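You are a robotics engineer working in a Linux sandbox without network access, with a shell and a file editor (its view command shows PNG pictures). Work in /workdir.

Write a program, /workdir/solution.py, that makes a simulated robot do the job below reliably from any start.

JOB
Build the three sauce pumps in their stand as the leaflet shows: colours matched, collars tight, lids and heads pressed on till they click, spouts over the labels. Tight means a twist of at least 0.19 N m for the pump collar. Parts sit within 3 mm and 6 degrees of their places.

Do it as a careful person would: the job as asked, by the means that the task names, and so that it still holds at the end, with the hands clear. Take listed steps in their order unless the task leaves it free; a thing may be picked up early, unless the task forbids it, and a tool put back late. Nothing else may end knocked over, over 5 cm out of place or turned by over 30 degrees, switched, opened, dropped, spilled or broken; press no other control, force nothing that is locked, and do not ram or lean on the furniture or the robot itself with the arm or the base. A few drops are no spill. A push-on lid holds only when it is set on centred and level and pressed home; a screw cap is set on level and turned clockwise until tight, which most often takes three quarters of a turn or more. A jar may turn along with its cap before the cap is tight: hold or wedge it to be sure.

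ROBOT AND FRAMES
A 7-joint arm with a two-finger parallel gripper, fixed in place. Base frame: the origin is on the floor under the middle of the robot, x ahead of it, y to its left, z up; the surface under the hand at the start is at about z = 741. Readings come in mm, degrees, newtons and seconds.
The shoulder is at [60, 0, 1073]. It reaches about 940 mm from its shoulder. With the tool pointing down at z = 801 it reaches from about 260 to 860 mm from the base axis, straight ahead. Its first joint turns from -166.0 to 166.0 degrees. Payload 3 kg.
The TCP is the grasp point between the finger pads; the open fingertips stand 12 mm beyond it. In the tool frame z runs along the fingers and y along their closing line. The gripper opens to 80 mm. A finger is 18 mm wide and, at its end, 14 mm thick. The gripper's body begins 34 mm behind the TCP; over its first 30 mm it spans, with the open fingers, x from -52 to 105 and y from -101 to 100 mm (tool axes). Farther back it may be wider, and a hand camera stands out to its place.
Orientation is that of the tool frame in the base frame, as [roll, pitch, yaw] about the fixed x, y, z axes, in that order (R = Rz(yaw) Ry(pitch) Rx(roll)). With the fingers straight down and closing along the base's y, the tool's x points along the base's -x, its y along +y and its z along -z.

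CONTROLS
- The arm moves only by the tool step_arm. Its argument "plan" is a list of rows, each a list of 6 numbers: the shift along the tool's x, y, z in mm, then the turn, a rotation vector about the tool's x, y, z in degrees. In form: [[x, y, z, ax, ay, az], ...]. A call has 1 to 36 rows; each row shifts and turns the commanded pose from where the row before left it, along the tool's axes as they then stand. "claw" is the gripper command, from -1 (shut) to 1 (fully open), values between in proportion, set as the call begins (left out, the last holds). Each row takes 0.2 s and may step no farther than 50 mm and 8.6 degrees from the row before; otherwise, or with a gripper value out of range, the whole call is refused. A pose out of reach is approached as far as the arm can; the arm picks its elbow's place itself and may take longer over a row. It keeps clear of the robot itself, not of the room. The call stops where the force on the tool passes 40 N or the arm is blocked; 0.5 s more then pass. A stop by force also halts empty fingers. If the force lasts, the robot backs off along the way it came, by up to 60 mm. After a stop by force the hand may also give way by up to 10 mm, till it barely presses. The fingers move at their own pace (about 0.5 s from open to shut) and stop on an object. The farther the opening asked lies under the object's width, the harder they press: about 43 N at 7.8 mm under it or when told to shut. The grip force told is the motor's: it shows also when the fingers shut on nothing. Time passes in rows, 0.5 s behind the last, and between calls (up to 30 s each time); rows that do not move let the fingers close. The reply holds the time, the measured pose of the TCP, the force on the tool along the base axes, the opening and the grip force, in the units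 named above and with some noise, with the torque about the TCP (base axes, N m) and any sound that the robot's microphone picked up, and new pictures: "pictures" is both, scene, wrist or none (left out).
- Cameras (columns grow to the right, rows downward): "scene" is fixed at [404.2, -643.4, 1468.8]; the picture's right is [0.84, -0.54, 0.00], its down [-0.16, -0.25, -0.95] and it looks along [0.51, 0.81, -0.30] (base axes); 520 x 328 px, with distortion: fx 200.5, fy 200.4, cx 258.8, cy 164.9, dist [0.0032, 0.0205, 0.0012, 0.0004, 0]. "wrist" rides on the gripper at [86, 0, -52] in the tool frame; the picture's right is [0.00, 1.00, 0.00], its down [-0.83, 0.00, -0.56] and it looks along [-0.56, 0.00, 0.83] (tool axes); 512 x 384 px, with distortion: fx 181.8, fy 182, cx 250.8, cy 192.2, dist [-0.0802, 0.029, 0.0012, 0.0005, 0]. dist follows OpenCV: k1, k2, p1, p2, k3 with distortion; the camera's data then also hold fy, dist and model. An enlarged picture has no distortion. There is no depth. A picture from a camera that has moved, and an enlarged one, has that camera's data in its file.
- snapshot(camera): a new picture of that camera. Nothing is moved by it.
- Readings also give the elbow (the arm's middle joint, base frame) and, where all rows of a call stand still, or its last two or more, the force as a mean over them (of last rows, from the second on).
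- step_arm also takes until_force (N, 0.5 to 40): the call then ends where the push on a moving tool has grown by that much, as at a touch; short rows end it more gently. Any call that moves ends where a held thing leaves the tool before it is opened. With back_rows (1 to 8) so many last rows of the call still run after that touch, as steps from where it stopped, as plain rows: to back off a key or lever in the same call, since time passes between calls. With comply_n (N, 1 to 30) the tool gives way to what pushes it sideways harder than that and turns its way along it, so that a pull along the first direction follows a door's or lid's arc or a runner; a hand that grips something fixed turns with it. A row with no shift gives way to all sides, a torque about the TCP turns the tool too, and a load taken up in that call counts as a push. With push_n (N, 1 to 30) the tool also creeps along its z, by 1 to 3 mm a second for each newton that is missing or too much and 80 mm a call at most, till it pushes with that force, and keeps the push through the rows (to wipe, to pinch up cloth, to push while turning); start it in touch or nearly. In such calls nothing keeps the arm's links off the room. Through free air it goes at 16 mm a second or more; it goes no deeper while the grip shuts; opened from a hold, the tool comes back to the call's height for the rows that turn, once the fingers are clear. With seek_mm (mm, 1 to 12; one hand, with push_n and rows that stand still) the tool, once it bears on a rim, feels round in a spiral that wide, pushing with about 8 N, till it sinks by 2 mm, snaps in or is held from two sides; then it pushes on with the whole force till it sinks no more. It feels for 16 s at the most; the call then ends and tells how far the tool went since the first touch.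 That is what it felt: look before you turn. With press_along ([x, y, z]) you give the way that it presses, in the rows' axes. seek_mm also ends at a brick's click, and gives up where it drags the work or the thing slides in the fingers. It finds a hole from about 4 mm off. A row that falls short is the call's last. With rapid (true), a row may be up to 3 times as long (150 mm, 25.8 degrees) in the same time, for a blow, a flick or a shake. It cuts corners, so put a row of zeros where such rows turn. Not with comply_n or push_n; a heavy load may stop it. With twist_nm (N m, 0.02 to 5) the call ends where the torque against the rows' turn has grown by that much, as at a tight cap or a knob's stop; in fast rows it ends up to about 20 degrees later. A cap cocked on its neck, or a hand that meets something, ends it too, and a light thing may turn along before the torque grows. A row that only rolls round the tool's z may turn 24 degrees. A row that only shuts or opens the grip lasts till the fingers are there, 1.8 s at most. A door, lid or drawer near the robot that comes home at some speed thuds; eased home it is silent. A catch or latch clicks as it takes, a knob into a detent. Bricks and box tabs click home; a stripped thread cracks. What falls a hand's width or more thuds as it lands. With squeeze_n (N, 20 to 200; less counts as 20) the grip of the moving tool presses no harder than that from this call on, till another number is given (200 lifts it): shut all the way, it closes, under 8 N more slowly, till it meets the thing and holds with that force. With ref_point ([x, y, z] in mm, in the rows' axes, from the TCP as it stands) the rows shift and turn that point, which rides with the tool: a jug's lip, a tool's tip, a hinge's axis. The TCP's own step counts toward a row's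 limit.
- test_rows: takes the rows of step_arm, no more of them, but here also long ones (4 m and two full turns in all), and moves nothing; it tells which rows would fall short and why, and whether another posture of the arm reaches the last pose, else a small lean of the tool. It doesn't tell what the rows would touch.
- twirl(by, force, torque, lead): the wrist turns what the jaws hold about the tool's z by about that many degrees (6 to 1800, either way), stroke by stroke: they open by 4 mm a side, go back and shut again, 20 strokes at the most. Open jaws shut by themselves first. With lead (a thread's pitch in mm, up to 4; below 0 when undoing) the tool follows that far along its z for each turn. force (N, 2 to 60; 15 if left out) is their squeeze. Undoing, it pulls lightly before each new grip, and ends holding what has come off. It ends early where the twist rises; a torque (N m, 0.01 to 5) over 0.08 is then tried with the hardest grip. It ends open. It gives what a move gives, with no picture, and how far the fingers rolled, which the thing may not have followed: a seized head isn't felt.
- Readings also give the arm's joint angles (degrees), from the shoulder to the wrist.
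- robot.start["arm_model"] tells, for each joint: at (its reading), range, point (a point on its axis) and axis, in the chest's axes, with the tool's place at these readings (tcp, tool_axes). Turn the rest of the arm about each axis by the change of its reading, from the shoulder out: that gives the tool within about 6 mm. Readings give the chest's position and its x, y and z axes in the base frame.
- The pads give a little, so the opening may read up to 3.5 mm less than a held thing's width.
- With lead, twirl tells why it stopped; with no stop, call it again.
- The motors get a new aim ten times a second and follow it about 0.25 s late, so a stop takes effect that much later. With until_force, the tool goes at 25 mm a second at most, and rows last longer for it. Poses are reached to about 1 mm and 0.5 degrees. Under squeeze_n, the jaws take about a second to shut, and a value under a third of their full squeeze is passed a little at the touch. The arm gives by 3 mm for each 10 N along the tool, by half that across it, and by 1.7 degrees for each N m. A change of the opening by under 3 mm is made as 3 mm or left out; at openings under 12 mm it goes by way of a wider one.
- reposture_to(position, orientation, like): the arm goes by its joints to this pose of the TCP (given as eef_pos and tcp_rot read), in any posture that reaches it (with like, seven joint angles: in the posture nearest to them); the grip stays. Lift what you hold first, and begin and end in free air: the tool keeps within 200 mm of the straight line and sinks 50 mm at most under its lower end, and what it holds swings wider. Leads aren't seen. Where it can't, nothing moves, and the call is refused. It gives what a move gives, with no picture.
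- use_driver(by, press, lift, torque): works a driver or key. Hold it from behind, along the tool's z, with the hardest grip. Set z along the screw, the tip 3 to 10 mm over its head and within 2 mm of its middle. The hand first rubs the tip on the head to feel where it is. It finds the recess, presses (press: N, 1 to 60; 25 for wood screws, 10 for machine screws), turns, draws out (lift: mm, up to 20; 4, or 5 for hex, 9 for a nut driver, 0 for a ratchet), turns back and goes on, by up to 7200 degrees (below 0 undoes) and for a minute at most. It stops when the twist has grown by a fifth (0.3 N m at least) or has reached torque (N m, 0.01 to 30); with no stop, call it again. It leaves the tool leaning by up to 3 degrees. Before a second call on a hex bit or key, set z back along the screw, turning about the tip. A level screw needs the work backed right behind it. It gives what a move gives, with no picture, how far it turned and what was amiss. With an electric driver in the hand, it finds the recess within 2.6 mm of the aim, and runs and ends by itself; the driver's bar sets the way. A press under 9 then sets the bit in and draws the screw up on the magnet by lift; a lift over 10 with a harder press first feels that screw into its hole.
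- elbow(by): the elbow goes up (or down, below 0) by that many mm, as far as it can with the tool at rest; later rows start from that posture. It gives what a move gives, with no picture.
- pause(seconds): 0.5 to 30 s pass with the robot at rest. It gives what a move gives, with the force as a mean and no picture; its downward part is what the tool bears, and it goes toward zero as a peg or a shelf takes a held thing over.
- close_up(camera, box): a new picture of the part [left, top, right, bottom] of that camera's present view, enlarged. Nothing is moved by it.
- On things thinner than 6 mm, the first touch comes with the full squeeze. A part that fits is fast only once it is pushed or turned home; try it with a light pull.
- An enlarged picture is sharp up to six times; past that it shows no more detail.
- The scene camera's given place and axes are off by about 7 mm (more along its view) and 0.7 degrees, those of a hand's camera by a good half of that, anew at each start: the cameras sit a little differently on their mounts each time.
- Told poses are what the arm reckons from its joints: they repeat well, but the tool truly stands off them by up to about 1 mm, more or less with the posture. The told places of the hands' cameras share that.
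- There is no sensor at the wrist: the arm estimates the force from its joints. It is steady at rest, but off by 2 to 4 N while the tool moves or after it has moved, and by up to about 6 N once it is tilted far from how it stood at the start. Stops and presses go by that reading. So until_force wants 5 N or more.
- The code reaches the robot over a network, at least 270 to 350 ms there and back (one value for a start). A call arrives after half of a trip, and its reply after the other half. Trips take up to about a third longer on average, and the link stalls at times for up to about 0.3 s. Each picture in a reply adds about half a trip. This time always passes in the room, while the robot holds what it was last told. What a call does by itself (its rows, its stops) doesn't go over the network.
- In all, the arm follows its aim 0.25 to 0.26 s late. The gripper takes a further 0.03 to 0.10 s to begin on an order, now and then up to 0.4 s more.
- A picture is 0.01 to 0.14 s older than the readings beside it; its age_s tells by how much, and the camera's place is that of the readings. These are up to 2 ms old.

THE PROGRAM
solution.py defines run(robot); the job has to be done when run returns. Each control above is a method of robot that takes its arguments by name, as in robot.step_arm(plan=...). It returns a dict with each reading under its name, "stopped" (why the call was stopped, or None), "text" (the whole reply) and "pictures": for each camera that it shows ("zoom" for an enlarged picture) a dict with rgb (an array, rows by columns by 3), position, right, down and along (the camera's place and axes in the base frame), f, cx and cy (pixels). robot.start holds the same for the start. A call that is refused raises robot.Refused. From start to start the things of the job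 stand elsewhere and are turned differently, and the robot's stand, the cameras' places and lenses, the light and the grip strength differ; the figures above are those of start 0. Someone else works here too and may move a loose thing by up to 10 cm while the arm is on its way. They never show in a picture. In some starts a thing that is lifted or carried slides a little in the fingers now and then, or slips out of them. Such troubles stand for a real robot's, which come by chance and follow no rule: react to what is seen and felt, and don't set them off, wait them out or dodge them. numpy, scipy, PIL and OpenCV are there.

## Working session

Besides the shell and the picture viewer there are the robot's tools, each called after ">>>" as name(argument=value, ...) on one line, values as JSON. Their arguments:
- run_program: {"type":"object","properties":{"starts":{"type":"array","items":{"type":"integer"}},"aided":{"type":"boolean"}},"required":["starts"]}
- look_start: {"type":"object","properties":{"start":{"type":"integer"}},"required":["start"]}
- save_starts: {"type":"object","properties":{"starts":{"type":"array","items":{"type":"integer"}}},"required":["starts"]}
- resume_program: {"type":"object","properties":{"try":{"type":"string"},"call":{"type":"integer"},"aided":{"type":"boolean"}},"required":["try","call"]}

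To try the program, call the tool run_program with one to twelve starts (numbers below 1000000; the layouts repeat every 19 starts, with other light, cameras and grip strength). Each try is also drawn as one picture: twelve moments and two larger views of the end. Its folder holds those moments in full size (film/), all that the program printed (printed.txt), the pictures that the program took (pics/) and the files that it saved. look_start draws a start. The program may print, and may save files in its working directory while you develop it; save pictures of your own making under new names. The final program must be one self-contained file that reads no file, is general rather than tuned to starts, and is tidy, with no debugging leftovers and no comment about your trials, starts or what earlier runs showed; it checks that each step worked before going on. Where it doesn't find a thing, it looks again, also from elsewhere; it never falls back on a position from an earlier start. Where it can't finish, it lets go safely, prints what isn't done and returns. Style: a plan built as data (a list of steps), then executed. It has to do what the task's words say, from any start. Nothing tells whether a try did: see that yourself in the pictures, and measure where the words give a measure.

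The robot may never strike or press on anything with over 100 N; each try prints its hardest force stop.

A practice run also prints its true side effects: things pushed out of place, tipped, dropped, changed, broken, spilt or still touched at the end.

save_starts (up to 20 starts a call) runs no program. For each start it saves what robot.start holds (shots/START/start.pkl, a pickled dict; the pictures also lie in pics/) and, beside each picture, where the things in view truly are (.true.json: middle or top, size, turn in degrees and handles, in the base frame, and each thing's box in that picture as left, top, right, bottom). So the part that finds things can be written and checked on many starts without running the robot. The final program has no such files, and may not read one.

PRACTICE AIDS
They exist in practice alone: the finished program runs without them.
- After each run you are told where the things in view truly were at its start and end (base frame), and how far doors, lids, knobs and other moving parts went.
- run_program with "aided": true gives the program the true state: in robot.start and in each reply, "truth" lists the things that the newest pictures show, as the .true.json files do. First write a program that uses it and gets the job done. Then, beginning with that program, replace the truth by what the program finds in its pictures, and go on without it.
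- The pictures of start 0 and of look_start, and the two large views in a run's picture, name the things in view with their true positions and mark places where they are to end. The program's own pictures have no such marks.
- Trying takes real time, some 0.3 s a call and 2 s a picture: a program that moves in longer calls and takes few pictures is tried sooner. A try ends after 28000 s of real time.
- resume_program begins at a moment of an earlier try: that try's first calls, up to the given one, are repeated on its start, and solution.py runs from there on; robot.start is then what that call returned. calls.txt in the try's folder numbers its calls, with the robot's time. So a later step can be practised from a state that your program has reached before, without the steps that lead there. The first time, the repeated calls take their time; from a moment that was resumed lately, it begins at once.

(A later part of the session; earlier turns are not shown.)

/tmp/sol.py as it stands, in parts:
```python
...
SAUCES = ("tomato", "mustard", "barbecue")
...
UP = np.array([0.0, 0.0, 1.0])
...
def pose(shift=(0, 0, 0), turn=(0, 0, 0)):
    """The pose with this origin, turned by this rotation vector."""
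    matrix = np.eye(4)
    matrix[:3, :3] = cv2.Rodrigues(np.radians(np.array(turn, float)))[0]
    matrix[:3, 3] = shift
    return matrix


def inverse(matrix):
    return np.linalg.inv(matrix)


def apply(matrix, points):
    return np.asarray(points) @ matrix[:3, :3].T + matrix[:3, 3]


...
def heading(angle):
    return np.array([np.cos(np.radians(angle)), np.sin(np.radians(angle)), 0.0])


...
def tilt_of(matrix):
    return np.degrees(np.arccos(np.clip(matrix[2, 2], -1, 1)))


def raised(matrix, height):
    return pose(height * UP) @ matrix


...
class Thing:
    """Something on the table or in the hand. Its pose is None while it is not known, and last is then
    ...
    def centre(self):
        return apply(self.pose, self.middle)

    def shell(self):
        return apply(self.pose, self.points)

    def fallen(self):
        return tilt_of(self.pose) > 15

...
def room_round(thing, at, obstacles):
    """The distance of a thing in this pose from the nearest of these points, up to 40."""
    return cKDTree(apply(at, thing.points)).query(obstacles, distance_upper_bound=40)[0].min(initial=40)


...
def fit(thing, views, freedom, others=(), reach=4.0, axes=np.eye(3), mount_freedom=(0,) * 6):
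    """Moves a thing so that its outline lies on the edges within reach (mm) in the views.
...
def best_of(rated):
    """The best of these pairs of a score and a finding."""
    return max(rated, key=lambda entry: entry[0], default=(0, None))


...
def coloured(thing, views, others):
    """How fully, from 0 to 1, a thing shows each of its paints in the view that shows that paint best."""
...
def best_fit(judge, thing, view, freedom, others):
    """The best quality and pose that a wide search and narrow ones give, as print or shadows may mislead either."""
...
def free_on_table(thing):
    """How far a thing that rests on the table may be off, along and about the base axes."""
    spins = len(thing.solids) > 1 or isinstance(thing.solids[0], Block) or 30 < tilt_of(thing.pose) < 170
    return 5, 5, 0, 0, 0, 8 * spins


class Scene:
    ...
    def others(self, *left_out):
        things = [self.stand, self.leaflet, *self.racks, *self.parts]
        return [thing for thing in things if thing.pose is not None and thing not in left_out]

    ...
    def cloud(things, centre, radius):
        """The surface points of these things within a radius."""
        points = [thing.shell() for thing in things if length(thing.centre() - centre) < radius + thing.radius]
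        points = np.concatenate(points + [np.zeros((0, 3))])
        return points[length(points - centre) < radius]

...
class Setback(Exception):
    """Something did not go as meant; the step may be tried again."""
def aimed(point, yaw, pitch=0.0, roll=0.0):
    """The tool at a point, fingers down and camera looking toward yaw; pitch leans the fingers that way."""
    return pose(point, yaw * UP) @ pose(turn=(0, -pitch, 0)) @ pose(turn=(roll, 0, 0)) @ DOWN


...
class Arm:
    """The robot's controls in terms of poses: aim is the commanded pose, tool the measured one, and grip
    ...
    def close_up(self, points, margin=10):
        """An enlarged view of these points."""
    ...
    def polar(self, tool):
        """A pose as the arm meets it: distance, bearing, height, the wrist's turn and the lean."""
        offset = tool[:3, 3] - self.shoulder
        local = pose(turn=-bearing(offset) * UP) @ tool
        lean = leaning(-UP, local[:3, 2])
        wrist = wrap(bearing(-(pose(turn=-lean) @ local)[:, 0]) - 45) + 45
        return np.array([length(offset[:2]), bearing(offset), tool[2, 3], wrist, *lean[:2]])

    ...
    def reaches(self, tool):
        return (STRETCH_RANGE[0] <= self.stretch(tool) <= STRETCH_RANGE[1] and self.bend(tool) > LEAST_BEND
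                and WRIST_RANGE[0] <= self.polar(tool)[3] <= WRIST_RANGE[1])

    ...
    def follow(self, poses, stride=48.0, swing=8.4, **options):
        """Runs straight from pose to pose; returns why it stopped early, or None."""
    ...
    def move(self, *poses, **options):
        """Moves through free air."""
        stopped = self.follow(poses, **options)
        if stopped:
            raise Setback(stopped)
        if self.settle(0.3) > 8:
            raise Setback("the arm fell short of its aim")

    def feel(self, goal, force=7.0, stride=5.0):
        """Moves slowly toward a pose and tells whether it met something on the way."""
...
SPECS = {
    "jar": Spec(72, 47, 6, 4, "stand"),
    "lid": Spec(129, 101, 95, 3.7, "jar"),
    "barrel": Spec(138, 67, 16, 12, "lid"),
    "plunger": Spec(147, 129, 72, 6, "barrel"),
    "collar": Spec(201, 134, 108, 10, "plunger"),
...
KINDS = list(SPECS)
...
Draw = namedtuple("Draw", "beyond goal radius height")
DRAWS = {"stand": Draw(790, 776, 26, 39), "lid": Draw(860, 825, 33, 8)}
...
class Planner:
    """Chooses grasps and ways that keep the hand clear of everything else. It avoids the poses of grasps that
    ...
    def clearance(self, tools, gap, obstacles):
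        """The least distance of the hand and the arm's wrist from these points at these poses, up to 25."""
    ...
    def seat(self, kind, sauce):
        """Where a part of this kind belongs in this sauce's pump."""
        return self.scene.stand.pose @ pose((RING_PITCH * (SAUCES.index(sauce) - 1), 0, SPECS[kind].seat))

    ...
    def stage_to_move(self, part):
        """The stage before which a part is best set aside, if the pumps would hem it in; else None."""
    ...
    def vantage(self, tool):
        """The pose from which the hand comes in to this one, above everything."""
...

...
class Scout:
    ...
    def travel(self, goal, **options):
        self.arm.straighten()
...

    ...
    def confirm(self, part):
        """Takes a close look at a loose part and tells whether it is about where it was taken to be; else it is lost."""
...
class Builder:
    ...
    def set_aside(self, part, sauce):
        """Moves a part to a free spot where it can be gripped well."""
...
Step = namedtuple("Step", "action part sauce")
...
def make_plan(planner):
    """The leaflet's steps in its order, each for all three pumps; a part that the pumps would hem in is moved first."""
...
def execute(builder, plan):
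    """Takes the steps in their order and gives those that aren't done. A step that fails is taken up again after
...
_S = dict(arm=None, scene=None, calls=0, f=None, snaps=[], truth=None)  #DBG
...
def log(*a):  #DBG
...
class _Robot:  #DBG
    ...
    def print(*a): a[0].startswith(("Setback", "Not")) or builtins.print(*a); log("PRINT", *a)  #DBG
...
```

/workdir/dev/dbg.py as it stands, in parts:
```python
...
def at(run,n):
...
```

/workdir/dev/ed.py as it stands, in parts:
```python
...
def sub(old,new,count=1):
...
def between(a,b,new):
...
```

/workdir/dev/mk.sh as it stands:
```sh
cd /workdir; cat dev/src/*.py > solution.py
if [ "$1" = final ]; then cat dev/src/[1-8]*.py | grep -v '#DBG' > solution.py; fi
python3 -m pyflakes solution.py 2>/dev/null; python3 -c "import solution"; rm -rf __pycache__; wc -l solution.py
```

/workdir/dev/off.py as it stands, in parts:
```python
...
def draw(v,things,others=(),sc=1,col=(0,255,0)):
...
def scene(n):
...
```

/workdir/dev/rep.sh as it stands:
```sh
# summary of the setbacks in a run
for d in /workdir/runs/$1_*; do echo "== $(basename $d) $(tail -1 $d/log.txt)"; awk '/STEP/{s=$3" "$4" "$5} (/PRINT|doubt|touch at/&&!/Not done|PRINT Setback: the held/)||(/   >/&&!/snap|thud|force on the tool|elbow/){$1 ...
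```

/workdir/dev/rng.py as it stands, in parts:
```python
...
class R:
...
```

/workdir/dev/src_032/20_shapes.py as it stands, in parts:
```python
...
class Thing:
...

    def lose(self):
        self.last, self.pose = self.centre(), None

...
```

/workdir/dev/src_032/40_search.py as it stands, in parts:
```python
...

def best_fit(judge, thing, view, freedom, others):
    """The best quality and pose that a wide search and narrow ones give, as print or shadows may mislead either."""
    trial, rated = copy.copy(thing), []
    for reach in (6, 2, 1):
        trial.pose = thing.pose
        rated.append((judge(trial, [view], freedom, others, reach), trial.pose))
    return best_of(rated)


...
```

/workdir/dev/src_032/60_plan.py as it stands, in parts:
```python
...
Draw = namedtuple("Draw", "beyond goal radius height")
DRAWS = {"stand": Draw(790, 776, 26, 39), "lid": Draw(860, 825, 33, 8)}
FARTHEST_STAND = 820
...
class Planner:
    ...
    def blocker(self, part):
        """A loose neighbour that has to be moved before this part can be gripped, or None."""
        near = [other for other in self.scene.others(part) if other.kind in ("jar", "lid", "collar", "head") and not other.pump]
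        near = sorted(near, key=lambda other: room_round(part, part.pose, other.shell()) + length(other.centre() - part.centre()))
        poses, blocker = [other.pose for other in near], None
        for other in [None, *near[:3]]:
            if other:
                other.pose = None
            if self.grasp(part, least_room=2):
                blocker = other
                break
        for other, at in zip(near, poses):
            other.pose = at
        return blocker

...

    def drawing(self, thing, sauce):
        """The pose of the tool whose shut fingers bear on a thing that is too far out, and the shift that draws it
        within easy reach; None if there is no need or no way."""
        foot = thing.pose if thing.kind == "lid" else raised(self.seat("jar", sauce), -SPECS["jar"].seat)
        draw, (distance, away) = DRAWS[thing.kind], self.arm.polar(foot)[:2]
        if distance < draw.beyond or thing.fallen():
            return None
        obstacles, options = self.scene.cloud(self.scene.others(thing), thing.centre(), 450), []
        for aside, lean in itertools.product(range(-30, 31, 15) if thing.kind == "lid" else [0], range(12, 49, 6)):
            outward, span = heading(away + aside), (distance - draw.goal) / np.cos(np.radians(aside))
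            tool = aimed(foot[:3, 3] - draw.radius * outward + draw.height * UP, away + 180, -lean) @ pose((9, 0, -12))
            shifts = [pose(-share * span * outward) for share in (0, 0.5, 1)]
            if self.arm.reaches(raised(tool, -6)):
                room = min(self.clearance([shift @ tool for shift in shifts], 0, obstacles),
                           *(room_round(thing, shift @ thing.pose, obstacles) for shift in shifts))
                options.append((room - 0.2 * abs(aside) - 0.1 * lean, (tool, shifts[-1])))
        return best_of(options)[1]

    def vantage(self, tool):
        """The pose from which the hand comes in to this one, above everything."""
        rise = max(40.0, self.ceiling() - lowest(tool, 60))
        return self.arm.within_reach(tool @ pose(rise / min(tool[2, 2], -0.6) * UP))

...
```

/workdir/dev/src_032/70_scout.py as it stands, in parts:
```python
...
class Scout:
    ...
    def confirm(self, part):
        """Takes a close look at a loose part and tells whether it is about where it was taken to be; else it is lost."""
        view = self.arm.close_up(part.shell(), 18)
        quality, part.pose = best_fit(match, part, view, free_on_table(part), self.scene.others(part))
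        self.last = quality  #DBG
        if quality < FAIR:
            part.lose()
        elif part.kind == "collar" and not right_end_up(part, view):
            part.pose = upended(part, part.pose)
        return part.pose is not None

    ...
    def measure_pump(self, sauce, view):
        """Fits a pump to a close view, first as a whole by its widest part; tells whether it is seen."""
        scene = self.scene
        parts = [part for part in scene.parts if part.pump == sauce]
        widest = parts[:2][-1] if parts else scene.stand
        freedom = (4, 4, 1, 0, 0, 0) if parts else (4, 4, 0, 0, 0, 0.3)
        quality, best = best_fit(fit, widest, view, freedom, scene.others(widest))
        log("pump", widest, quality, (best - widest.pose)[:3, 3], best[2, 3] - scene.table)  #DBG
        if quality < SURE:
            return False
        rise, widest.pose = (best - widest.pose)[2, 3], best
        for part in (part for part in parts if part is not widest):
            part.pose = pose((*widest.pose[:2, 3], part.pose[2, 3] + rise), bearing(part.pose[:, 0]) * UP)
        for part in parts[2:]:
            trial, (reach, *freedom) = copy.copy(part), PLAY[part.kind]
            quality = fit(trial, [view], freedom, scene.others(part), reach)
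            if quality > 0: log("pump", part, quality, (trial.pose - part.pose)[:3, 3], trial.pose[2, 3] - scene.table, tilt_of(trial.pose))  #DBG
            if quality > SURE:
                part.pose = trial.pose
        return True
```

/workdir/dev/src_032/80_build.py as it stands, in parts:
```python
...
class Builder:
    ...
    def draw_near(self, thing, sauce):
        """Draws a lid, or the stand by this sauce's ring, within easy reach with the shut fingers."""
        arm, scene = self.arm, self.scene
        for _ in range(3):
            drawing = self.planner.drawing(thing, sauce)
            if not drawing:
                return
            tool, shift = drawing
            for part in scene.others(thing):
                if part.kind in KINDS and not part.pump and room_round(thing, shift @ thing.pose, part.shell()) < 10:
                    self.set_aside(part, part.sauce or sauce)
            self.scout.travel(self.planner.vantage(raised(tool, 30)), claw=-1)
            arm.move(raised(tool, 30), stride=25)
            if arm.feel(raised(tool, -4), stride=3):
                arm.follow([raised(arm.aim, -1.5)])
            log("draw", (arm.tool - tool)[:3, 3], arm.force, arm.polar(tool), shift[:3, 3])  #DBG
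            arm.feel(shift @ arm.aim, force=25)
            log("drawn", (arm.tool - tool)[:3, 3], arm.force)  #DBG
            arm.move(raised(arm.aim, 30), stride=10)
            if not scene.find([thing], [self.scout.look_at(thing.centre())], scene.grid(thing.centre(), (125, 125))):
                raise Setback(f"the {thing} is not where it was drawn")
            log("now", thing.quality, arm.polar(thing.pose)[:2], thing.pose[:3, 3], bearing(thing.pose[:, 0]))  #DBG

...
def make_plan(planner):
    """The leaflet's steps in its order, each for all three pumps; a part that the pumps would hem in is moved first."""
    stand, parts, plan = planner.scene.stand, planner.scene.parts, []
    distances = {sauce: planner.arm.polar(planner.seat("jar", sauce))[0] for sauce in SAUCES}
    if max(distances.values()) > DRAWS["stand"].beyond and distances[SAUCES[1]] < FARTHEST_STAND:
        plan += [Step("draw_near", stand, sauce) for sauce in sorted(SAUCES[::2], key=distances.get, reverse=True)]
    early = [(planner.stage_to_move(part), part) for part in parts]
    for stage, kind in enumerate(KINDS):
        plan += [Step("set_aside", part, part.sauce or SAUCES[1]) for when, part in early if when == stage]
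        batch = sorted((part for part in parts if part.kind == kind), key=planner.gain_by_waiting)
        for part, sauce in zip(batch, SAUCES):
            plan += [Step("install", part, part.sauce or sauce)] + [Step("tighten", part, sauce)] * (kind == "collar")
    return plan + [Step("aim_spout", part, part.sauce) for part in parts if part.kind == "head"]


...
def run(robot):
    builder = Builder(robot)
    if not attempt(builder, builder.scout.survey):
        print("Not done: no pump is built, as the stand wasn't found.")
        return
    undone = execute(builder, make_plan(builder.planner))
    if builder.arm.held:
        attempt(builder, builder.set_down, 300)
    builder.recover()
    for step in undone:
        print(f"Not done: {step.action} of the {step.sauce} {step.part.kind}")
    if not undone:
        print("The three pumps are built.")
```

```bash
cd /workdir/dev; cat ed.py; cat > p.py <<'E'
from ed import *
between('''    def drawing(self, thing, sauce):''','''    def vantage(self, tool):''','''    def touching(self, point, away):
        """The most upright pose in which the edge of the shut fingers gets to a point, or None."""
        tools = (aimed(point, away + 180, -lean) @ pose((9, 0, -12)) for lean in range(12, 49, 3))
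        return next((tool for tool in tools if self.arm.reaches(raised(tool, -6))), None)

    def drawing(self, thing, sauce):
        """The poses between which the shut fingers draw a thing that is too far out within easy reach, and its
        own pose then; None if there is no need or no room."""
        foot = thing.pose if thing.kind == "lid" else raised(self.seat("jar", sauce), -SPECS["jar"].seat)
        draw, (distance, away) = DRAWS[thing.kind], self.arm.polar(foot)[:2]
        if distance < draw.beyond or thing.fallen():
            return None
        obstacles, options = self.scene.cloud(self.scene.others(thing), thing.centre(), 450), []
        for aside in range(-30, 31, 15) if thing.kind == "lid" else [0]:
            outward, span = heading(away + aside), (distance - draw.goal) / np.cos(np.radians(aside))
            shifts = [pose(-share * span * outward) for share in (0, 0.5, 1)]
            point = foot[:3, 3] - draw.radius * outward + draw.height * UP
            tools = [self.touching(apply(shift, point), away) for shift in shifts]
            if tools[0] is not None:
                room = self.clearance(tools, 0, obstacles)
                least = min(room, *(room_round(thing, shift @ thing.pose, obstacles) for shift in shifts))
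                options += [(least - 0.2 * abs(aside), (tools[0], tools[-1], shifts[-1] @ thing.pose))] * bool(room > 4)
                log("drawing", aside, room, least, [round(180 - tilt_of(tool)) for tool in tools])  #DBG
        return best_of(options)[1]

''')
sub('''            tool, shift = drawing
''','''            start, end, drawn = drawing
''')
sub('''room_round(thing, shift @ thing.pose, part.shell()) < 10''','''room_round(thing, drawn, part.shell()) < 10''')
between('''            self.scout.travel(self.planner.vantage(raised(tool, 30)), claw=-1)''','''            arm.move(raised(arm.aim, 30), stride=10)''','''            self.scout.travel(self.planner.vantage(raised(start, 30)), claw=-1)
            arm.move(raised(start, 30), stride=25)
            if arm.feel(raised(start, -4), stride=3):
                arm.follow([raised(arm.aim, -1.5)])
            log("draw", (arm.tool - start)[:3, 3], arm.force, arm.polar(start), arm.polar(end))  #DBG
            arm.feel(raised(end, (arm.aim - start)[2, 3]), force=25)
            log("drawn", (arm.tool - end)[:3, 3], arm.force)  #DBG
''')
sub('''if other.kind in ("jar", "lid", "collar", "head") and not other.pump]''','''if other.kind in KINDS and not other.pump]''')
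sub('''    early = [(planner.stage_to_move(part), part) for part in parts]
''','''    plan += [Step("draw_near", part, part.sauce) for part in planner.scene.others() if part.kind == "lid"]
    early = [(planner.stage_to_move(part), part) for part in parts]
''')
sub('''each for all three pumps; a part that the pumps would hem in is moved first."""''','''each for all three pumps. What is too far out is drawn nearer first, and a part
    that the pumps would hem in is moved in good time."""''')
sub('''        quality, part.pose = best_fit(match, part, view, free_on_table(part), self.scene.others(part))
''','''        quality, part.pose = best_fit(part, view, free_on_table(part), others)
        quality *= max(0.5, coloured(part, [view], others))
''')
sub('''        view = self.arm.close_up(part.shell(), 18)
        quality, part.pose''','''        view, others = self.arm.close_up(part.shell(), 18), self.scene.others(part)
        quality, part.pose''')
sub('''best_fit(fit, widest,''','''best_fit(widest,''')
sub('''def best_fit(judge, thing''','''def best_fit(thing''')
sub('''rated.append((judge(trial''','''rated.append((fit(trial''')
E
python p.py; cat > q.py <<'E'
from dbg import *
from rng import R
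sol._S['f']=sys.stdout
for run,n in (('037_start121',46),('037_start250',57)):
    v,sc=at(run,n); arm=Arm(R()); pl=Planner(arm,sc)
    for p in sc.parts[3:6]:
        d=pl.drawing(p,p.sauce); print(p,arm.polar(p.pose)[:2],d and [arm.polar(t) for t in d])
    for s in SAUCES[::2]: d=pl.drawing(sc.stand,s); print(s,d and [arm.polar(t) for t in d])
for n in (121,123,133,263,265,316):
    v,sc=at('037_start250',n); p=sc.parts[0]
    q,P=best_fit(p,v,free_on_table(p),sc.others(p)); print(n,round(q,2),coloured(p,[v],[]))
E
python q.py
```

```text
import glob
def sub(old,new,count=1):
    hits=[f for f in sorted(glob.glob('/workdir/dev/src/*.py')) if old in open(f).read()]
    assert len(hits)==1,(len(hits),old[:80]); s=open(hits[0]).read(); assert s.count(old)==count,(s.count(old),old[:80])
    open(hits[0],'w').write(s.replace(old,new))
def between(a,b,new):
    hits=[f for f in sorted(glob.glob('/workdir/dev/src/*.py')) if a in open(f).read()]
    assert len(hits)==1,(len(hits),a); s=open(hits[0]).read(); assert s.count(a)==1; i=s.index(a); j=s.index(b,i+1) if b else len(s)
    open(hits[0],'w').write(s[:i]+new+s[j:])
tomato lid [632.52  10.38] None
   0 drawing -30 10.22 10.22 [27, 15, 12]
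   0 drawing -15 2.11 2.11 [27, 15, 12]
   0 drawing 0 10.40 10.40 [27, 15, 12]
   0 drawing 15 25.00 25.00 [27, 15, 12]
   0 drawing 30 24.89 24.89 [27, 15, 12]
mustard lid [889.51  21.82] [array([860.25,  21.25, 770.17, 180.57,   0.27, -27.  ]), array([799.85,  19.97, 769.  , 181.85,   0.39, -11.99]), array([825.18,  20.62, 747.39, 159.38,   0.  ,   0.  ])]
barbecue lid [788.84  11.22] None
tomato None
barbecue None
tomato lid [709.36  26.17] None
mustard lid [834.    31.81] None
   0 drawing -30 9.41 1.55 [36, 18, 12]
   0 drawing -15 13.92 13.92 [33, 15, 12]
   0 drawing 0 16.39 16.39 [33, 15, 12]
   0 drawing 15 22.44 22.44 [33, 15, 12]
   0 drawing 30 25.00 25.00 [36, 18, 12]
barbecue lid [901.71  23.27] [array([870.89,  22.71, 772.15, 180.56,   0.32, -33.  ]), array([799.96,  21.19, 770.79, 182.08,   0.44, -11.99]), array([825.26,  21.84, 749.18, 158.16,   0.  ,   0.  ])]
   0 drawing 0 25.00 25.00 [12, 12, 12]
tomato [array([771.55,  42.14, 801.79, 180.  ,   0.  , -12.  ]), array([756.31,  42.14, 801.79, 180.  ,   0.  , -12.  ]), array([ 797.37,   50.  ,  749.18, -105.11,    0.  ,    0.  ])]
   0 drawing 0 -9.70 -9.70 [12, 12, 12]
barbecue None
121 0.92 0.8783943329397875
123 0.69 0.36363636363636365
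133 0.7 0.36363636363636365
263 0.97 0.36363636363636365
265 0.7 0.36363636363636365
316 0.87 0.39480519480519477
```

```bash
cd /workdir/dev; cat > p.py <<'E'
from ed import *
sub('''max(0.5, coloured(part''','''max(0.6, coloured(part''')
sub('''within easy reach, and its
        own pose then; None if there is no need or no room."""''','''within easy reach, and the
        loose parts that are in the way; None if there is no need or no room."""''')
sub('''        obstacles, options = self.scene.cloud(self.scene.others(thing), thing.centre(), 450), []
        for aside in range(-30''','''        others, options = self.scene.others(thing), []
        for aside in range(-30''')
between('''            if tools[0] is not None:
                room = self.clearance(tools, 0''','''        return best_of(options)[1]''','''            if tools[0] is None:
                continue
            rooms = {other: self.clearance(tools, 0, other.shell()) for other in others}
            for other, shift in itertools.product(filter(Thing.loose, others), shifts):
                rooms[other] = min(rooms[other], room_round(thing, shift @ thing.pose, other.shell()))
            blockers = [other for other in others if rooms[other] < 8]
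            log("drawing", aside, min(rooms.values()), *blockers, [round(180 - tilt_of(tool)) for tool in tools])  #DBG
            if all(map(Thing.loose, blockers)):
                options.append((min(rooms.values()) - 0.2 * abs(aside), (tools[0], tools[-1], blockers)))
''')
sub('''if other.kind in KINDS and not other.pump]''','''if other.loose()]''')
sub('''    def lose(self):''','''    def loose(self):
        return self.kind in KINDS and not self.pump

    def lose(self):''')
between('''            start, end, drawn = drawing''','''            self.scout.travel(self.planner.vantage(raised(start''','''            start, end, blockers = drawing
            for part in blockers:
                self.set_aside(part, part.sauce or sauce)
''')
E
python p.py; sed -i 's/for t in d\]/for t in d[:2]]/' q.py; python q.py | cut -c1-200
```

```text
tomato lid [632.52  10.38] None
   0 drawing -30 10.22 [27, 15, 12]
   0 drawing -15 2.11 stand [27, 15, 12]
   0 drawing 0 10.40 [27, 15, 12]
   0 drawing 15 25.00 [27, 15, 12]
   0 drawing 30 24.89 [27, 15, 12]
mustard lid [889.51  21.82] [array([860.25,  21.25, 770.17, 180.57,   0.27, -27.  ]), array([799.85,  19.97, 769.  , 181.85,   0.39, -11.99])]
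barbecue lid [788.84  11.22] None
tomato None
barbecue None
tomato lid [709.36  26.17] None
mustard lid [834.    31.81] None
   0 drawing -30 1.55 mustard lid [36, 18, 12]
   0 drawing -15 13.92 [33, 15, 12]
   0 drawing 0 16.39 [33, 15, 12]
   0 drawing 15 22.44 [33, 15, 12]
   0 drawing 30 25.00 [36, 18, 12]
barbecue lid [901.71  23.27] [array([870.89,  22.71, 772.15, 180.56,   0.32, -33.  ]), array([799.96,  21.19, 770.79, 182.08,   0.44, -11.99])]
   0 drawing 0 25.00 [12, 12, 12]
tomato [array([771.55,  42.14, 801.79, 180.  ,   0.  , -12.  ]), array([756.31,  42.14, 801.79, 180.  ,   0.  , -12.  ])]
   0 drawing 0 -9.70 mustard jar collar collar [12, 12, 12]
barbecue [array([827.87,  57.06, 801.79, 180.  ,  -0.  , -12.  ]), array([756.31,  57.06, 801.79, 180.  ,  -0.  , -12.  ])]
121 0.92 0.8783943329397875
123 0.69 0.36363636363636365
133 0.7 0.36363636363636365
263 0.97 0.36363636363636365
265 0.7 0.36363636363636365
316 0.87 0.39480519480519477
```

```bash
cd /workdir/dev; cat > p.py <<'E'
from ed import *
sub('''            drawing = self.planner.drawing(thing, sauce)
''','''            drawing = thing.pose is not None and self.planner.drawing(thing, sauce)
''')
sub('''                raise Setback(f"the {thing} is not where it was drawn")
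''','''                if thing.loose():
                    thing.lose()
                raise Setback(f"the {thing} is not where it was drawn")
''')
sub('''for part in planner.scene.others() if part.kind == "lid"]''','''for part in parts if part.kind == "lid"]''')
sub('''    undone = execute(builder, make_plan(builder.planner))
''','''    undone = make_plan(builder.planner)
    for _ in range(2):
        undone = execute(builder, undone)
''')
E
python p.py; sh mk.sh; seq 0 5 | xargs -P2 -I{} sh -c 'echo {} $(python fake.py {} | tail -2)'
```

```text
2196 solution.py
0 The three pumps are built. 1671 428
1 The three pumps are built. 1706 430
2 The three pumps are built. 1667 428
3 The three pumps are built. 1632 428
4 The three pumps are built. 1685 428
5 The three pumps are built. 1836 446
```

>>> run_program(starts=[121,250])

```text
start 121: the program ran to its end; ended at 1012 s after 588 calls; force stops 0; side effects: none; picture: runs/038_start121/film.png
truly, at the start (base frame, mm): sauce stand middle [576.0, 378.0, 771.0], turned -45.0 degrees; tomato jar middle [263.0, 538.0, 795.0], turned -126.0 degrees; pump barrel middle [329.0, 240.0, 804.0], turned -175.0 degrees; pump plunger middle [561.0, 92.0, 800.0], turned -43.0 degrees; mustard jar middle [283.0, 743.0, 795.0], turned -25.0 degrees; pump barrel middle [471.0, 681.0, 804.0], turned -21.0 degrees; pump plunger middle [605.0, 51.0, 800.0], turned -43.0 degrees; barbecue jar middle [388.0, 568.0, 795.0], turned -42.0 degrees; pump barrel middle [337.0, 363.0, 804.0], turned 96.0 degrees; pump plunger middle [649.0, 10.0, 800.0], turned -43.0 degrees; tomato jar lid middle [682.0, 114.0, 760.0], turned 52.0 degrees; pump collar middle [619.0, 486.0, 760.0], turned 118.0 degrees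; tomato pump head middle [332.0, 474.0, 758.0], turned 116.0 degrees; mustard jar lid middle [881.0, 330.0, 760.0], turned -82.0 degrees; pump collar middle [413.0, 338.0, 760.0], turned 17.0 degrees; mustard pump head middle [430.0, 184.0, 758.0], turned -126.0 degrees
truly, at the end (base frame, mm): sauce stand middle [577.0, 379.0, 771.0], turned -45.0 degrees; tomato jar middle [499.0, 457.0, 801.0], turned -55.0 degrees; pump barrel middle [329.0, 240.0, 804.0], turned -175.0 degrees; pump plunger middle [656.0, 302.0, 866.0], turned 135.0 degrees; mustard jar middle [576.0, 379.0, 801.0], turned -97.0 degrees; pump plunger middle [605.0, 51.0, 800.0], turned -43.0 degrees; barbecue jar middle [656.0, 302.0, 801.0], turned 66.0 degrees; tomato jar lid middle [499.0, 457.0, 855.0], turned 167.0 degrees; pump collar middle [619.0, 486.0, 760.0], turned 118.0 degrees; tomato pump head middle [482.0, 441.0, 913.0], turned -45.0 degrees; mustard jar lid middle [886.0, 332.0, 760.0], turned -82.0 degrees; pump collar middle [656.0, 302.0, 868.0], turned 177.0 degrees; mustard pump head middle [430.0, 184.0, 758.0], turned -126.0 degrees; barbecue jar lid middle [656.0, 302.0, 855.0], turned -149.0 degrees; pump collar middle [499.0, 457.0, 868.0], turned -166.0 degrees; barbecue pump head middle [639.0, 285.0, 913.0], turned -44.0 degrees

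start 250: the program ran to its end; ended at 1329 s after 737 calls; force stops 0; side effects: none; picture: runs/038_start250/film.png
truly, at the start (base frame, mm): sauce stand middle [584.0, 621.0, 773.0], turned 125.0 degrees; tomato jar middle [200.0, 915.0, 797.0], turned -73.0 degrees; pump barrel middle [200.0, 692.0, 812.0], turned -49.0 degrees; pump plunger middle [516.0, 342.0, 802.0], turned -47.0 degrees; mustard jar middle [349.0, 675.0, 797.0], turned -156.0 degrees; pump barrel middle [130.0, 740.0, 806.0], turned 124.0 degrees; pump plunger middle [557.0, 299.0, 802.0], turned -47.0 degrees; barbecue jar middle [391.0, 826.0, 797.0], turned 26.0 degrees; pump barrel middle [183.0, 783.0, 806.0], turned 160.0 degrees; pump plunger middle [598.0, 255.0, 802.0], turned -47.0 degrees; tomato jar lid middle [697.0, 312.0, 762.0], turned -31.0 degrees; pump collar middle [593.0, 371.0, 762.0], turned -52.0 degrees; tomato pump head middle [439.0, 432.0, 760.0], turned 127.0 degrees; mustard jar lid middle [769.0, 439.0, 762.0], turned -76.0 degrees; pump collar middle [437.0, 550.0, 762.0], turned 142.0 degrees; mustard pump head middle [459.0, 283.0, 760.0], turned 18.0 degrees
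truly, at the end (base frame, mm): sauce stand middle [565.0, 583.0, 773.0], turned 136.0 degrees; tomato jar middle [644.0, 507.0, 803.0], turned 120.0 degrees; pump plunger middle [564.0, 585.0, 868.0], turned 151.0 degrees; mustard jar middle [564.0, 584.0, 803.0], turned 0.0 degrees; pump plunger middle [486.0, 660.0, 868.0], turned 170.0 degrees; barbecue jar middle [486.0, 660.0, 803.0], turned -163.0 degrees; pump barrel middle [486.0, 661.0, 822.0], turned -42.0 degrees; pump plunger middle [644.0, 507.0, 868.0], turned 137.0 degrees; tomato jar lid middle [644.0, 507.0, 857.0], turned 163.0 degrees; pump collar middle [644.0, 507.0, 870.0], turned -108.0 degrees; tomato pump head middle [660.0, 524.0, 915.0], turned 136.0 degrees; mustard jar lid middle [564.0, 584.0, 857.0], turned 20.0 degrees; pump collar middle [564.0, 584.0, 870.0], turned -71.0 degrees; mustard pump head middle [580.0, 601.0, 916.0], turned 136.0 degrees; barbecue jar lid middle [486.0, 660.0, 857.0], turned 175.0 degrees; pump collar middle [486.0, 660.0, 870.0], turned 61.0 degrees
The three pumps are built.
```

```bash
cd /workdir/runs; grep -v "^ *[0-9]* \(pump\|lower\|twist\|grip\|closed\|seat\|press\|verify\|drawing\)" 038_start121/log.txt | sed -n 1,22p | cut -c1-190; grep -n "draw \|drawn\| now \|PRINT\|leant" 038_start121/log.txt | sed -n 10,26p | cut -c1-190; grep -E "^(4[4-9]|5[0-2]) " 038_start121/moves.txt | cut -c1-230; cd ../dev; sh rep.sh 038 150 9 | tail -12
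```

```text
  39 calibrated 0.96 [1.9 3.8 3.2] [0.05 0.33 -0.12] [576.3 378.3 747.5] -44.73
  47 survey r98 r97 j84 j88 j85 l84 l70 l86 b97 b96 b82 p83 p81 p53 c97 c91 c90 h62 h79 h77 True
  47 STEP draw_near tomato lid tomato
  47 STEP draw_near mustard lid mustard
  51 draw [0.2 0.4 9.9] [1.1 -1.1 1.2] [860.2 21.2 770.3 180.6 0.3 -27.0] [799.8 20.0 769.1 181.8 0.4 -12.0]
  52 drawn [0.2 0.3 9.3] [0.20 -0.70 -0.30]
  55 now 0.79 [888.9 21.9] [885.0 331.2 747.5] 0.00
  59 draw [-0.3 0.5 9.0] [0.20 -0.30 0.50] [859.6 21.3 770.3 180.6 0.3 -27.0] [799.8 20.0 769.1 181.8 0.4 -12.0]
  60 drawn [-0.0 0.8 8.3] [-0.50 -0.30 0.60]
  62    > elbow ['out of reach, approached as far as the arm can: row 1'] 0.00
  64 now 0.71 [889.4 21.9] [885.5 331.2 747.5] 0.00
  68 draw [-0.3 0.3 7.3] [0.50 -0.60 0.80] [860.1 21.3 770.3 180.6 0.3 -27.0] [799.8 20.0 769.1 181.8 0.4 -12.0]
  69 drawn [-0.4 0.2 7.3] [1.1 0.00 0.00]
  72 now 0.70 [891.2 21.9] [887.2 332.1 747.5] 0.00
  72 STEP draw_near barbecue lid barbecue
  72 STEP install tomato jar tomato
  72 grasp 0.00 25.00 1 [576.0 72.8 829.5 -3.5 0.0 -0.0]
  75 confirm True [264.0 538.0 747.5] [0.41 0.22] 0.00 0.73
  77 confirm True [263.7 538.0 747.5] [-0.28 0.01] 0.00 0.75
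  90 STEP install mustard jar mustard
  90 grasp 0.00 25.00 1 [777.0 75.9 829.5 -2.6 0.0 -0.0]
  93 confirm True [283.6 743.1 747.5] [0.30 -0.33] 0.00 0.82
93: 162 PRINT Setback: there is no room to grip the mustard lid
101: 167 PRINT Setback: there is no room to grip the mustard lid
109: 172 PRINT Setback: there is no room to grip the mustard lid
117: 177 PRINT Setback: there is no room to grip the mustard lid
125: 182 PRINT Setback: there is no room to grip the mustard lid
133: 187 PRINT Setback: there is no room to grip the mustard lid
142: 192 PRINT Setback: there is no room to grip the mustard lid
150: 197 PRINT Setback: there is no room to grip the mustard lid
158: 202 PRINT Setback: there is no room to grip the mustard lid
166: 207 PRINT Setback: there is no room to grip the mustard lid
174: 212 PRINT Setback: there is no room to grip the mustard lid
182: 217 PRINT Setback: there is no room to grip the mustard lid
349: 531 PRINT Setback: there is no room to grip the mustard lid
357: 536 PRINT Setback: there is no room to grip the mustard lid
365: 541 PRINT Setback: there is no room to grip the mustard lid
373: 546 PRINT Setback: there is no room to grip the mustard lid
381: 551 PRINT Setback: there is no room to grip the mustard lid
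44 step_arm 14 {'claw': 1} 80.3 [331.7, 474.0, 978.7] [-179.9, -0.2, -120.1] F[1.1, -1.6, -0.5] T[0.25, 0.13, 0.0] 79.9 q[40.4, 6.7, 20.1, 125.1, -3.2, 48.8, 2.5]
48 step_arm 22 {'claw': -1} 100.8 [816.4, 293.4, 896.4] [179.8, -27.1, 21.9] F[0.7, -0.3, -0.5] T[0.18, -0.01, 0.22] 0.0 q[3.0, 51.3, 22.9, 79.9, -32.4, 26.9, -162.4]
49 step_arm 5 {} 102.6 [862.6, 312.6, 800.4] [179.9, -27.0, 21.9] F[0.2, -0.5, 1.0] T[-0.03, 0.12, 0.19] 0.0 q[9.4, 74.2, 21.7, 51.4, -31.4, 31.5, -167.7]
50 step_arm 12 {'until_force': 7.0} 105.5 [862.5, 311.9, 780.7] [-179.8, -27.3, 21.7] F[0.7, -0.9, 1.7] T[0.03, 0.19, 0.1] 0.0 q[9.8, 77.1, 21.6, 49.1, -31.4, 30.5, -168.1]
51 step_arm 1 {} 106.5 [862.0, 312.1, 780.2] [-179.8, -27.3, 21.7] F[1.1, -1.1, 1.2] T[0.08, 0.11, 0.11] 0.0 q[9.8, 77.0, 21.6, 49.3, -31.5, 30.4, -168.0]
52 step_arm 13 {'until_force': 25} 110.0 [812.1, 273.4, 778.4] [-179.9, -11.9, 21.9] F[0.2, -0.7, -0.3] T[0.09, 0.12, 0.11] 0.0 q[4.9, 66.9, 23.4, 63.7, -29.3, 42.6, -169.3]
== 038_start121  588 END real 1307.50 cpu 170.08
     24   [install mustard lid] PRINT Setback: there is no room to grip the mustard lid
== 038_start250  737 END real 1836.50 cpu 102.04
      1   [install tomato jar] PRINT blocker barrel
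      1   [aim_spout barbecue head] PRINT The three pumps are built.
```

```bash
cd /workdir/dev; cat > p.py <<'E'
from ed import *
sub('''            start, end, blockers = drawing
''','''            (start, end, blockers), planned = drawing, thing.pose
''')
sub('''            if arm.feel(raised(start, -4), stride=3):
''','''            if thing.loose() and not self.scout.confirm(thing):
                raise Setback(f"the {thing} is not where it was")
            start = thing.pose @ inverse(planned) @ start
            if arm.feel(raised(start, -4), stride=3):
''')
sub('Draw(860, 825, 33, 8)','Draw(860, 825, 35, 8)')
E
python p.py; sh mk.sh; grep -n -A32 "def draw_near" src/80_build.py
```

```text
2199 solution.py
202:    def draw_near(self, thing, sauce):
203-        """Draws a lid, or the stand by this sauce's ring, within easy reach with the shut fingers."""
204-        arm, scene = self.arm, self.scene
205-        for _ in range(3):
206-            drawing = thing.pose is not None and self.planner.drawing(thing, sauce)
207-            if not drawing:
208-                return
209-            (start, end, blockers), planned = drawing, thing.pose
210-            for part in blockers:
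211-                self.set_aside(part, part.sauce or sauce)
212-            self.scout.travel(self.planner.vantage(raised(start, 30)), claw=-1)
213-            arm.move(raised(start, 30), stride=25)
214-            if thing.loose() and not self.scout.confirm(thing):
215-                raise Setback(f"the {thing} is not where it was")
216-            start = thing.pose @ inverse(planned) @ start
217-            if arm.feel(raised(start, -4), stride=3):
218-                arm.follow([raised(arm.aim, -1.5)])
219-            log("draw", (arm.tool - start)[:3, 3], arm.force, arm.polar(start), arm.polar(end))  #DBG
220-            arm.feel(raised(end, (arm.aim - start)[2, 3]), force=25)
221-            log("drawn", (arm.tool - end)[:3, 3], arm.force)  #DBG
222-            arm.move(raised(arm.aim, 30), stride=10)
223-            if not scene.find([thing], [self.scout.look_at(thing.centre())], scene.grid(thing.centre(), (125, 125))):
224-                if thing.loose():
225-                    thing.lose()
226-                raise Setback(f"the {thing} is not where it was drawn")
227-            log("now", thing.quality, arm.polar(thing.pose)[:2], thing.pose[:3, 3], bearing(thing.pose[:, 0]))  #DBG
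228-
229-    def make_room(self, part, sauce):
230-        """Finds a part if it is lost, brings it within reach and moves the neighbours that keep the fingers from it."""
231-        for _ in range(3):
232-            if part.pose is None and not self.arm.held:
233-                self.scout.search(part)
234-            if part.kind in DRAWS and not self.arm.held:
```

>>> run_program(starts=[121,401,402,403])

```text
start 121: the program ran to its end; ended at 984 s after 605 calls; force stops 0; side effects: none; picture: runs/039_start121/film.png
truly, at the start (base frame, mm): sauce stand middle [576.0, 378.0, 771.0], turned -45.0 degrees; tomato jar middle [263.0, 538.0, 795.0], turned -126.0 degrees; pump barrel middle [329.0, 240.0, 804.0], turned -175.0 degrees; pump plunger middle [561.0, 92.0, 800.0], turned -43.0 degrees; mustard jar middle [283.0, 743.0, 795.0], turned -25.0 degrees; pump barrel middle [471.0, 681.0, 804.0], turned -21.0 degrees; pump plunger middle [605.0, 51.0, 800.0], turned -43.0 degrees; barbecue jar middle [388.0, 568.0, 795.0], turned -42.0 degrees; pump barrel middle [337.0, 363.0, 804.0], turned 96.0 degrees; pump plunger middle [649.0, 10.0, 800.0], turned -43.0 degrees; tomato jar lid middle [682.0, 114.0, 760.0], turned 52.0 degrees; pump collar middle [619.0, 486.0, 760.0], turned 118.0 degrees; tomato pump head middle [332.0, 474.0, 758.0], turned 116.0 degrees; mustard jar lid middle [881.0, 330.0, 760.0], turned -82.0 degrees; pump collar middle [413.0, 338.0, 760.0], turned 17.0 degrees; mustard pump head middle [430.0, 184.0, 758.0], turned -126.0 degrees
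truly, at the end (base frame, mm): sauce stand middle [577.0, 379.0, 771.0], turned -45.0 degrees; tomato jar middle [499.0, 457.0, 801.0], turned 34.0 degrees; mustard jar middle [577.0, 380.0, 801.0], turned 80.0 degrees; pump plunger middle [577.0, 380.0, 866.0], turned 143.0 degrees; barbecue jar middle [656.0, 302.0, 801.0], turned 59.0 degrees; pump plunger middle [499.0, 457.0, 866.0], turned 169.0 degrees; tomato jar lid middle [499.0, 457.0, 855.0], turned -102.0 degrees; pump collar middle [577.0, 380.0, 868.0], turned 155.0 degrees; tomato pump head middle [483.0, 441.0, 913.0], turned -44.0 degrees; mustard jar lid middle [577.0, 380.0, 855.0], turned 111.0 degrees; pump collar middle [656.0, 302.0, 868.0], turned 144.0 degrees; mustard pump head middle [560.0, 364.0, 914.0], turned -46.0 degrees; barbecue jar lid middle [656.0, 302.0, 855.0], turned -156.0 degrees; pump collar middle [499.0, 457.0, 868.0], turned -45.0 degrees; barbecue pump head middle [640.0, 286.0, 913.0], turned -44.0 degrees; plunger drying block middle [605.0, 51.0, 762.0], turned -43.0 degrees
The three pumps are built.

start 401: the program ran to its end; ended at 1002 s after 611 calls; force stops 0; side effects: none; picture: runs/039_start401/film.png
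truly, at the start (base frame, mm): sauce stand middle [503.0, 525.0, 766.0], turned -53.0 degrees; tomato jar middle [126.0, 789.0, 790.0], turned 130.0 degrees; pump barrel middle [96.0, 421.0, 799.0], turned -29.0 degrees; pump plunger middle [441.0, 194.0, 795.0], turned -50.0 degrees; mustard jar middle [4.0, 678.0, 790.0], turned -47.0 degrees; pump barrel middle [181.0, 381.0, 799.0], turned -48.0 degrees; pump plunger middle [480.0, 148.0, 795.0], turned -50.0 degrees; barbecue jar middle [273.0, 763.0, 790.0], turned -116.0 degrees; pump barrel middle [102.0, 663.0, 799.0], turned -174.0 degrees; pump plunger middle [518.0, 103.0, 795.0], turned -50.0 degrees; tomato jar lid middle [556.0, 230.0, 755.0], turned -45.0 degrees; pump collar middle [317.0, 512.0, 755.0], turned -138.0 degrees; tomato pump head middle [286.0, 368.0, 753.0], turned 130.0 degrees; mustard jar lid middle [344.0, 253.0, 755.0], turned 124.0 degrees; pump collar middle [262.0, 629.0, 755.0], turned 7.0 degrees; mustard pump head middle [477.0, 305.0, 753.0], turned 163.0 degrees
truly, at the end (base frame, mm): sauce stand middle [504.0, 525.0, 766.0], turned -53.0 degrees; tomato jar middle [438.0, 615.0, 796.0], turned -98.0 degrees; pump plunger middle [569.0, 436.0, 861.0], turned 151.0 degrees; mustard jar middle [503.0, 527.0, 796.0], turned 98.0 degrees; pump plunger middle [504.0, 527.0, 861.0], turned -157.0 degrees; barbecue jar middle [569.0, 436.0, 796.0], turned 70.0 degrees; pump plunger middle [439.0, 616.0, 861.0], turned 165.0 degrees; tomato jar lid middle [438.0, 615.0, 850.0], turned 161.0 degrees; pump collar middle [569.0, 436.0, 863.0], turned 40.0 degrees; tomato pump head middle [420.0, 601.0, 908.0], turned -53.0 degrees; mustard jar lid middle [503.0, 527.0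, 850.0], turned -32.0 degrees; pump collar middle [438.0, 615.0, 863.0], turned 180.0 degrees; mustard pump head middle [485.0, 513.0, 908.0], turned -54.0 degrees; barbecue jar lid middle [569.0, 436.0, 850.0], turned -138.0 degrees; pump collar middle [503.0, 527.0, 863.0], turned 20.0 degrees; barbecue pump head middle [550.0, 422.0, 908.0], turned -53.0 degrees
The three pumps are built.

start 402: the program ran to its end; ended at 1277 s after 736 calls; force stops 0; side effects: none; picture: runs/039_start402/film.png
truly, at the start (base frame, mm): sauce stand middle [584.0, 621.0, 772.0], turned 125.0 degrees; tomato jar middle [200.0, 915.0, 796.0], turned -73.0 degrees; pump barrel middle [200.0, 692.0, 811.0], turned -49.0 degrees; pump plunger middle [516.0, 342.0, 801.0], turned -47.0 degrees; mustard jar middle [349.0, 675.0, 796.0], turned -156.0 degrees; pump barrel middle [130.0, 740.0, 805.0], turned 124.0 degrees; pump plunger middle [557.0, 299.0, 801.0], turned -47.0 degrees; barbecue jar middle [391.0, 826.0, 796.0], turned 26.0 degrees; pump barrel middle [183.0, 783.0, 805.0], turned 160.0 degrees; pump plunger middle [598.0, 255.0, 801.0], turned -47.0 degrees; tomato jar lid middle [697.0, 312.0, 761.0], turned -31.0 degrees; pump collar middle [593.0, 371.0, 761.0], turned -52.0 degrees; tomato pump head middle [439.0, 432.0, 760.0], turned 127.0 degrees; mustard jar lid middle [769.0, 439.0, 761.0], turned -76.0 degrees; pump collar middle [437.0, 550.0, 761.0], turned 142.0 degrees; mustard pump head middle [459.0, 283.0, 760.0], turned 18.0 degrees
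truly, at the end (base frame, mm): sauce stand middle [566.0, 583.0, 772.0], turned 136.0 degrees; tomato jar middle [644.0, 506.0, 802.0], turned 106.0 degrees; pump plunger middle [566.0, 584.0, 867.0], turned 139.0 degrees; mustard jar middle [566.0, 584.0, 802.0], turned -12.0 degrees; barbecue jar middle [486.0, 661.0, 802.0], turned -156.0 degrees; pump barrel middle [486.0, 661.0, 821.0], turned -68.0 degrees; pump plunger middle [644.0, 505.0, 867.0], turned 145.0 degrees; tomato jar lid middle [644.0, 506.0, 856.0], turned 163.0 degrees; pump collar middle [644.0, 506.0, 869.0], turned -45.0 degrees; tomato pump head middle [660.0, 522.0, 914.0], turned 136.0 degrees; mustard jar lid middle [566.0, 584.0, 856.0], turned 8.0 degrees; pump collar middle [566.0, 584.0, 869.0], turned -87.0 degrees; mustard pump head middle [582.0, 601.0, 915.0], turned 136.0 degrees; barbecue jar lid middle [486.0, 661.0, 856.0], turned -180.0 degrees; pump collar middle [486.0, 661.0, 869.0], turned 76.0 degrees; barbecue pump head middle [503.0, 677.0, 915.0], turned 135.0 degrees
The three pumps are built.

start 403: the program ran to its end; ended at 945 s after 599 calls; force stops 0; side effects: none; picture: runs/039_start403/film.png
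truly, at the start (base frame, mm): sauce stand middle [340.0, 483.0, 769.0], turned -44.0 degrees; tomato jar middle [10.0, 686.0, 793.0], turned 101.0 degrees; pump barrel middle [156.0, 486.0, 802.0], turned 126.0 degrees; pump plunger middle [339.0, 209.0, 798.0], turned -50.0 degrees; mustard jar middle [103.0, 584.0, 793.0], turned 75.0 degrees; pump barrel middle [3.0, 441.0, 802.0], turned 106.0 degrees; pump plunger middle [378.0, 163.0, 798.0], turned -50.0 degrees; barbecue jar middle [157.0, 840.0, 793.0], turned 127.0 degrees; pump barrel middle [203.0, 403.0, 802.0], turned -159.0 degrees; pump plunger middle [416.0, 117.0, 798.0], turned -50.0 degrees; tomato jar lid middle [460.0, 230.0, 758.0], turned -48.0 degrees; pump collar middle [483.0, 544.0, 758.0], turned -112.0 degrees; tomato pump head middle [423.0, 574.0, 757.0], turned 137.0 degrees; mustard jar lid middle [561.0, 308.0, 758.0], turned -51.0 degrees; pump collar middle [362.0, 316.0, 758.0], turned 136.0 degrees; mustard pump head middle [548.0, 116.0, 757.0], turned 119.0 degrees
truly, at the end (base frame, mm): sauce stand middle [340.0, 483.0, 769.0], turned -44.0 degrees; tomato jar middle [260.0, 561.0, 799.0], turned -103.0 degrees; pump plunger middle [419.0, 409.0, 864.0], turned 122.0 degrees; mustard jar middle [340.0, 485.0, 799.0], turned -108.0 degrees; pump plunger middle [341.0, 485.0, 864.0], turned 144.0 degrees; barbecue jar middle [419.0, 409.0, 799.0], turned -27.0 degrees; pump plunger middle [261.0, 561.0, 864.0], turned 173.0 degrees; tomato jar lid middle [260.0, 561.0, 853.0], turned -27.0 degrees; pump collar middle [260.0, 561.0, 866.0], turned 87.0 degrees; tomato pump head middle [244.0, 545.0, 911.0], turned -44.0 degrees; mustard jar lid middle [340.0, 485.0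, 853.0], turned 171.0 degrees; pump collar middle [419.0, 409.0, 866.0], turned -30.0 degrees; mustard pump head middle [324.0, 468.0, 911.0], turned -44.0 degrees; barbecue jar lid middle [419.0, 409.0, 853.0], turned -7.0 degrees; pump collar middle [340.0, 485.0, 866.0], turned -2.0 degrees; barbecue pump head middle [403.0, 392.0, 912.0], turned -42.0 degrees
The three pumps are built.
```

```bash
cd /workdir/dev; cp -r src src_039; sh rep.sh 039 150 9; grep -h "draw \|drawn\| now " ../runs/039_*/log.txt | cut -c1-170; python marg.py 039 | tail -30; cat stands.py | head -20
```

```text
== 039_start121  605 END real 1521.81 cpu 51.73
      1   [install tomato jar] doubt tomato jar [263.3 537.4 747.5] [294.6 603.3 747.5] 0.99
      1   [aim_spout barbecue head] PRINT The three pumps are built.
== 039_start401  611 END real 1551.70 cpu 46.07
      1   [install mustard head] PRINT Setback: the fingers missed the mustard head
      1   [install mustard head] doubt mustard head [470.4 282.9 742.2] [397.4 343.5 742.2] 0.88
      1   [aim_spout barbecue head] PRINT The three pumps are built.
== 039_start402  736 END real 1804.33 cpu 79.40
      1   [install tomato jar] PRINT blocker barrel
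      1   [aim_spout barbecue head] PRINT The three pumps are built.
== 039_start403  599 END real 1459.47 cpu 52.14
      1   [aim_spout barbecue head] PRINT The three pumps are built.
  48 draw [0.68 0.42 1.3] [0.9 0.1 3.0] [853.4 21.3 770.3 180.5 0.3 -27.0] [797.9 19.9 769.1 181.9 0.4 -12.0]
  49 drawn [0.06 0.70 1.3] [1.8 -0.6 3.1]
  52 now 0.77 [825.9 20.6] [833.1 290.8 747.5] 0.00
  98 draw [-0.1 0.5 -3.2] [0.3 1.0 2.3] [827.7 57.1 801.0 180.0 0.0 -12.0] [756.3 57.1 801.0 180.0 0.0 -12.0]
  99 drawn [-0.2 0.9 -2.9] [2.9 5.9 3.0]
 102 now 0.72 [770.5 49.1] [564.6 582.1 748.4] 136.17
 107 draw [0.8 0.5 1.9] [0.3 0.1 3.8] [870.3 23.3 771.3 180.0 -0.0 -30.0] [796.3 23.3 770.0 180.0 -0.0 -12.0]
 108 drawn [0.4 0.4 2.1] [2.3 1.4 5.7]
 111 now 0.72 [824.6 23.2] [817.7 325.1 748.4] 0.00
import glob,json,collections,pickle,numpy as np
def stands():
    out={}
    for d in glob.glob('/workdir/shots/*'):
        n=int(d.split('/')[-1]); T=[]
        for f in glob.glob(d+'/pics/*.true.json'):
            j=json.load(open(f)); T+=j if isinstance(j,list) else j.get('things',[])
        out[n]=T
    return out
if __name__=='__main__':
    S=stands(); G=collections.defaultdict(lambda:collections.defaultdict(list))
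    for n in sorted(S):
        s=[t for t in S[n] if t['name']=='sauce stand']
        if not s: G[n%19]['?'].append(str(n)); continue
        c=s[0]['centre']; G[n%19][f"({c[0]:.0f},{c[1]:.0f},{s[0]['yaw']:.0f})"].append(f"{n}:{c[2]:.0f}")
    for k in sorted(G): print(k,'  '.join(a+' '+','.join(b) for a,b in G[k].items()))Traceback (most recent call last):
  File "/workdir/dev/marg.py", line 9, in <module>
    if w[1]=='STEP': step=w[2][:4]+':'+[k for k in ('jar','lid','barrel','plunger','collar','head') if k in w][0]
                                       ~~~~~~~~~~~~~~~~~~~~~~~~~~~~~~~~~~~~~~~~~~~~~~~~~~~~~~~~~~~~~~~~~~~~~~~^^^
IndexError: list index out of range
```

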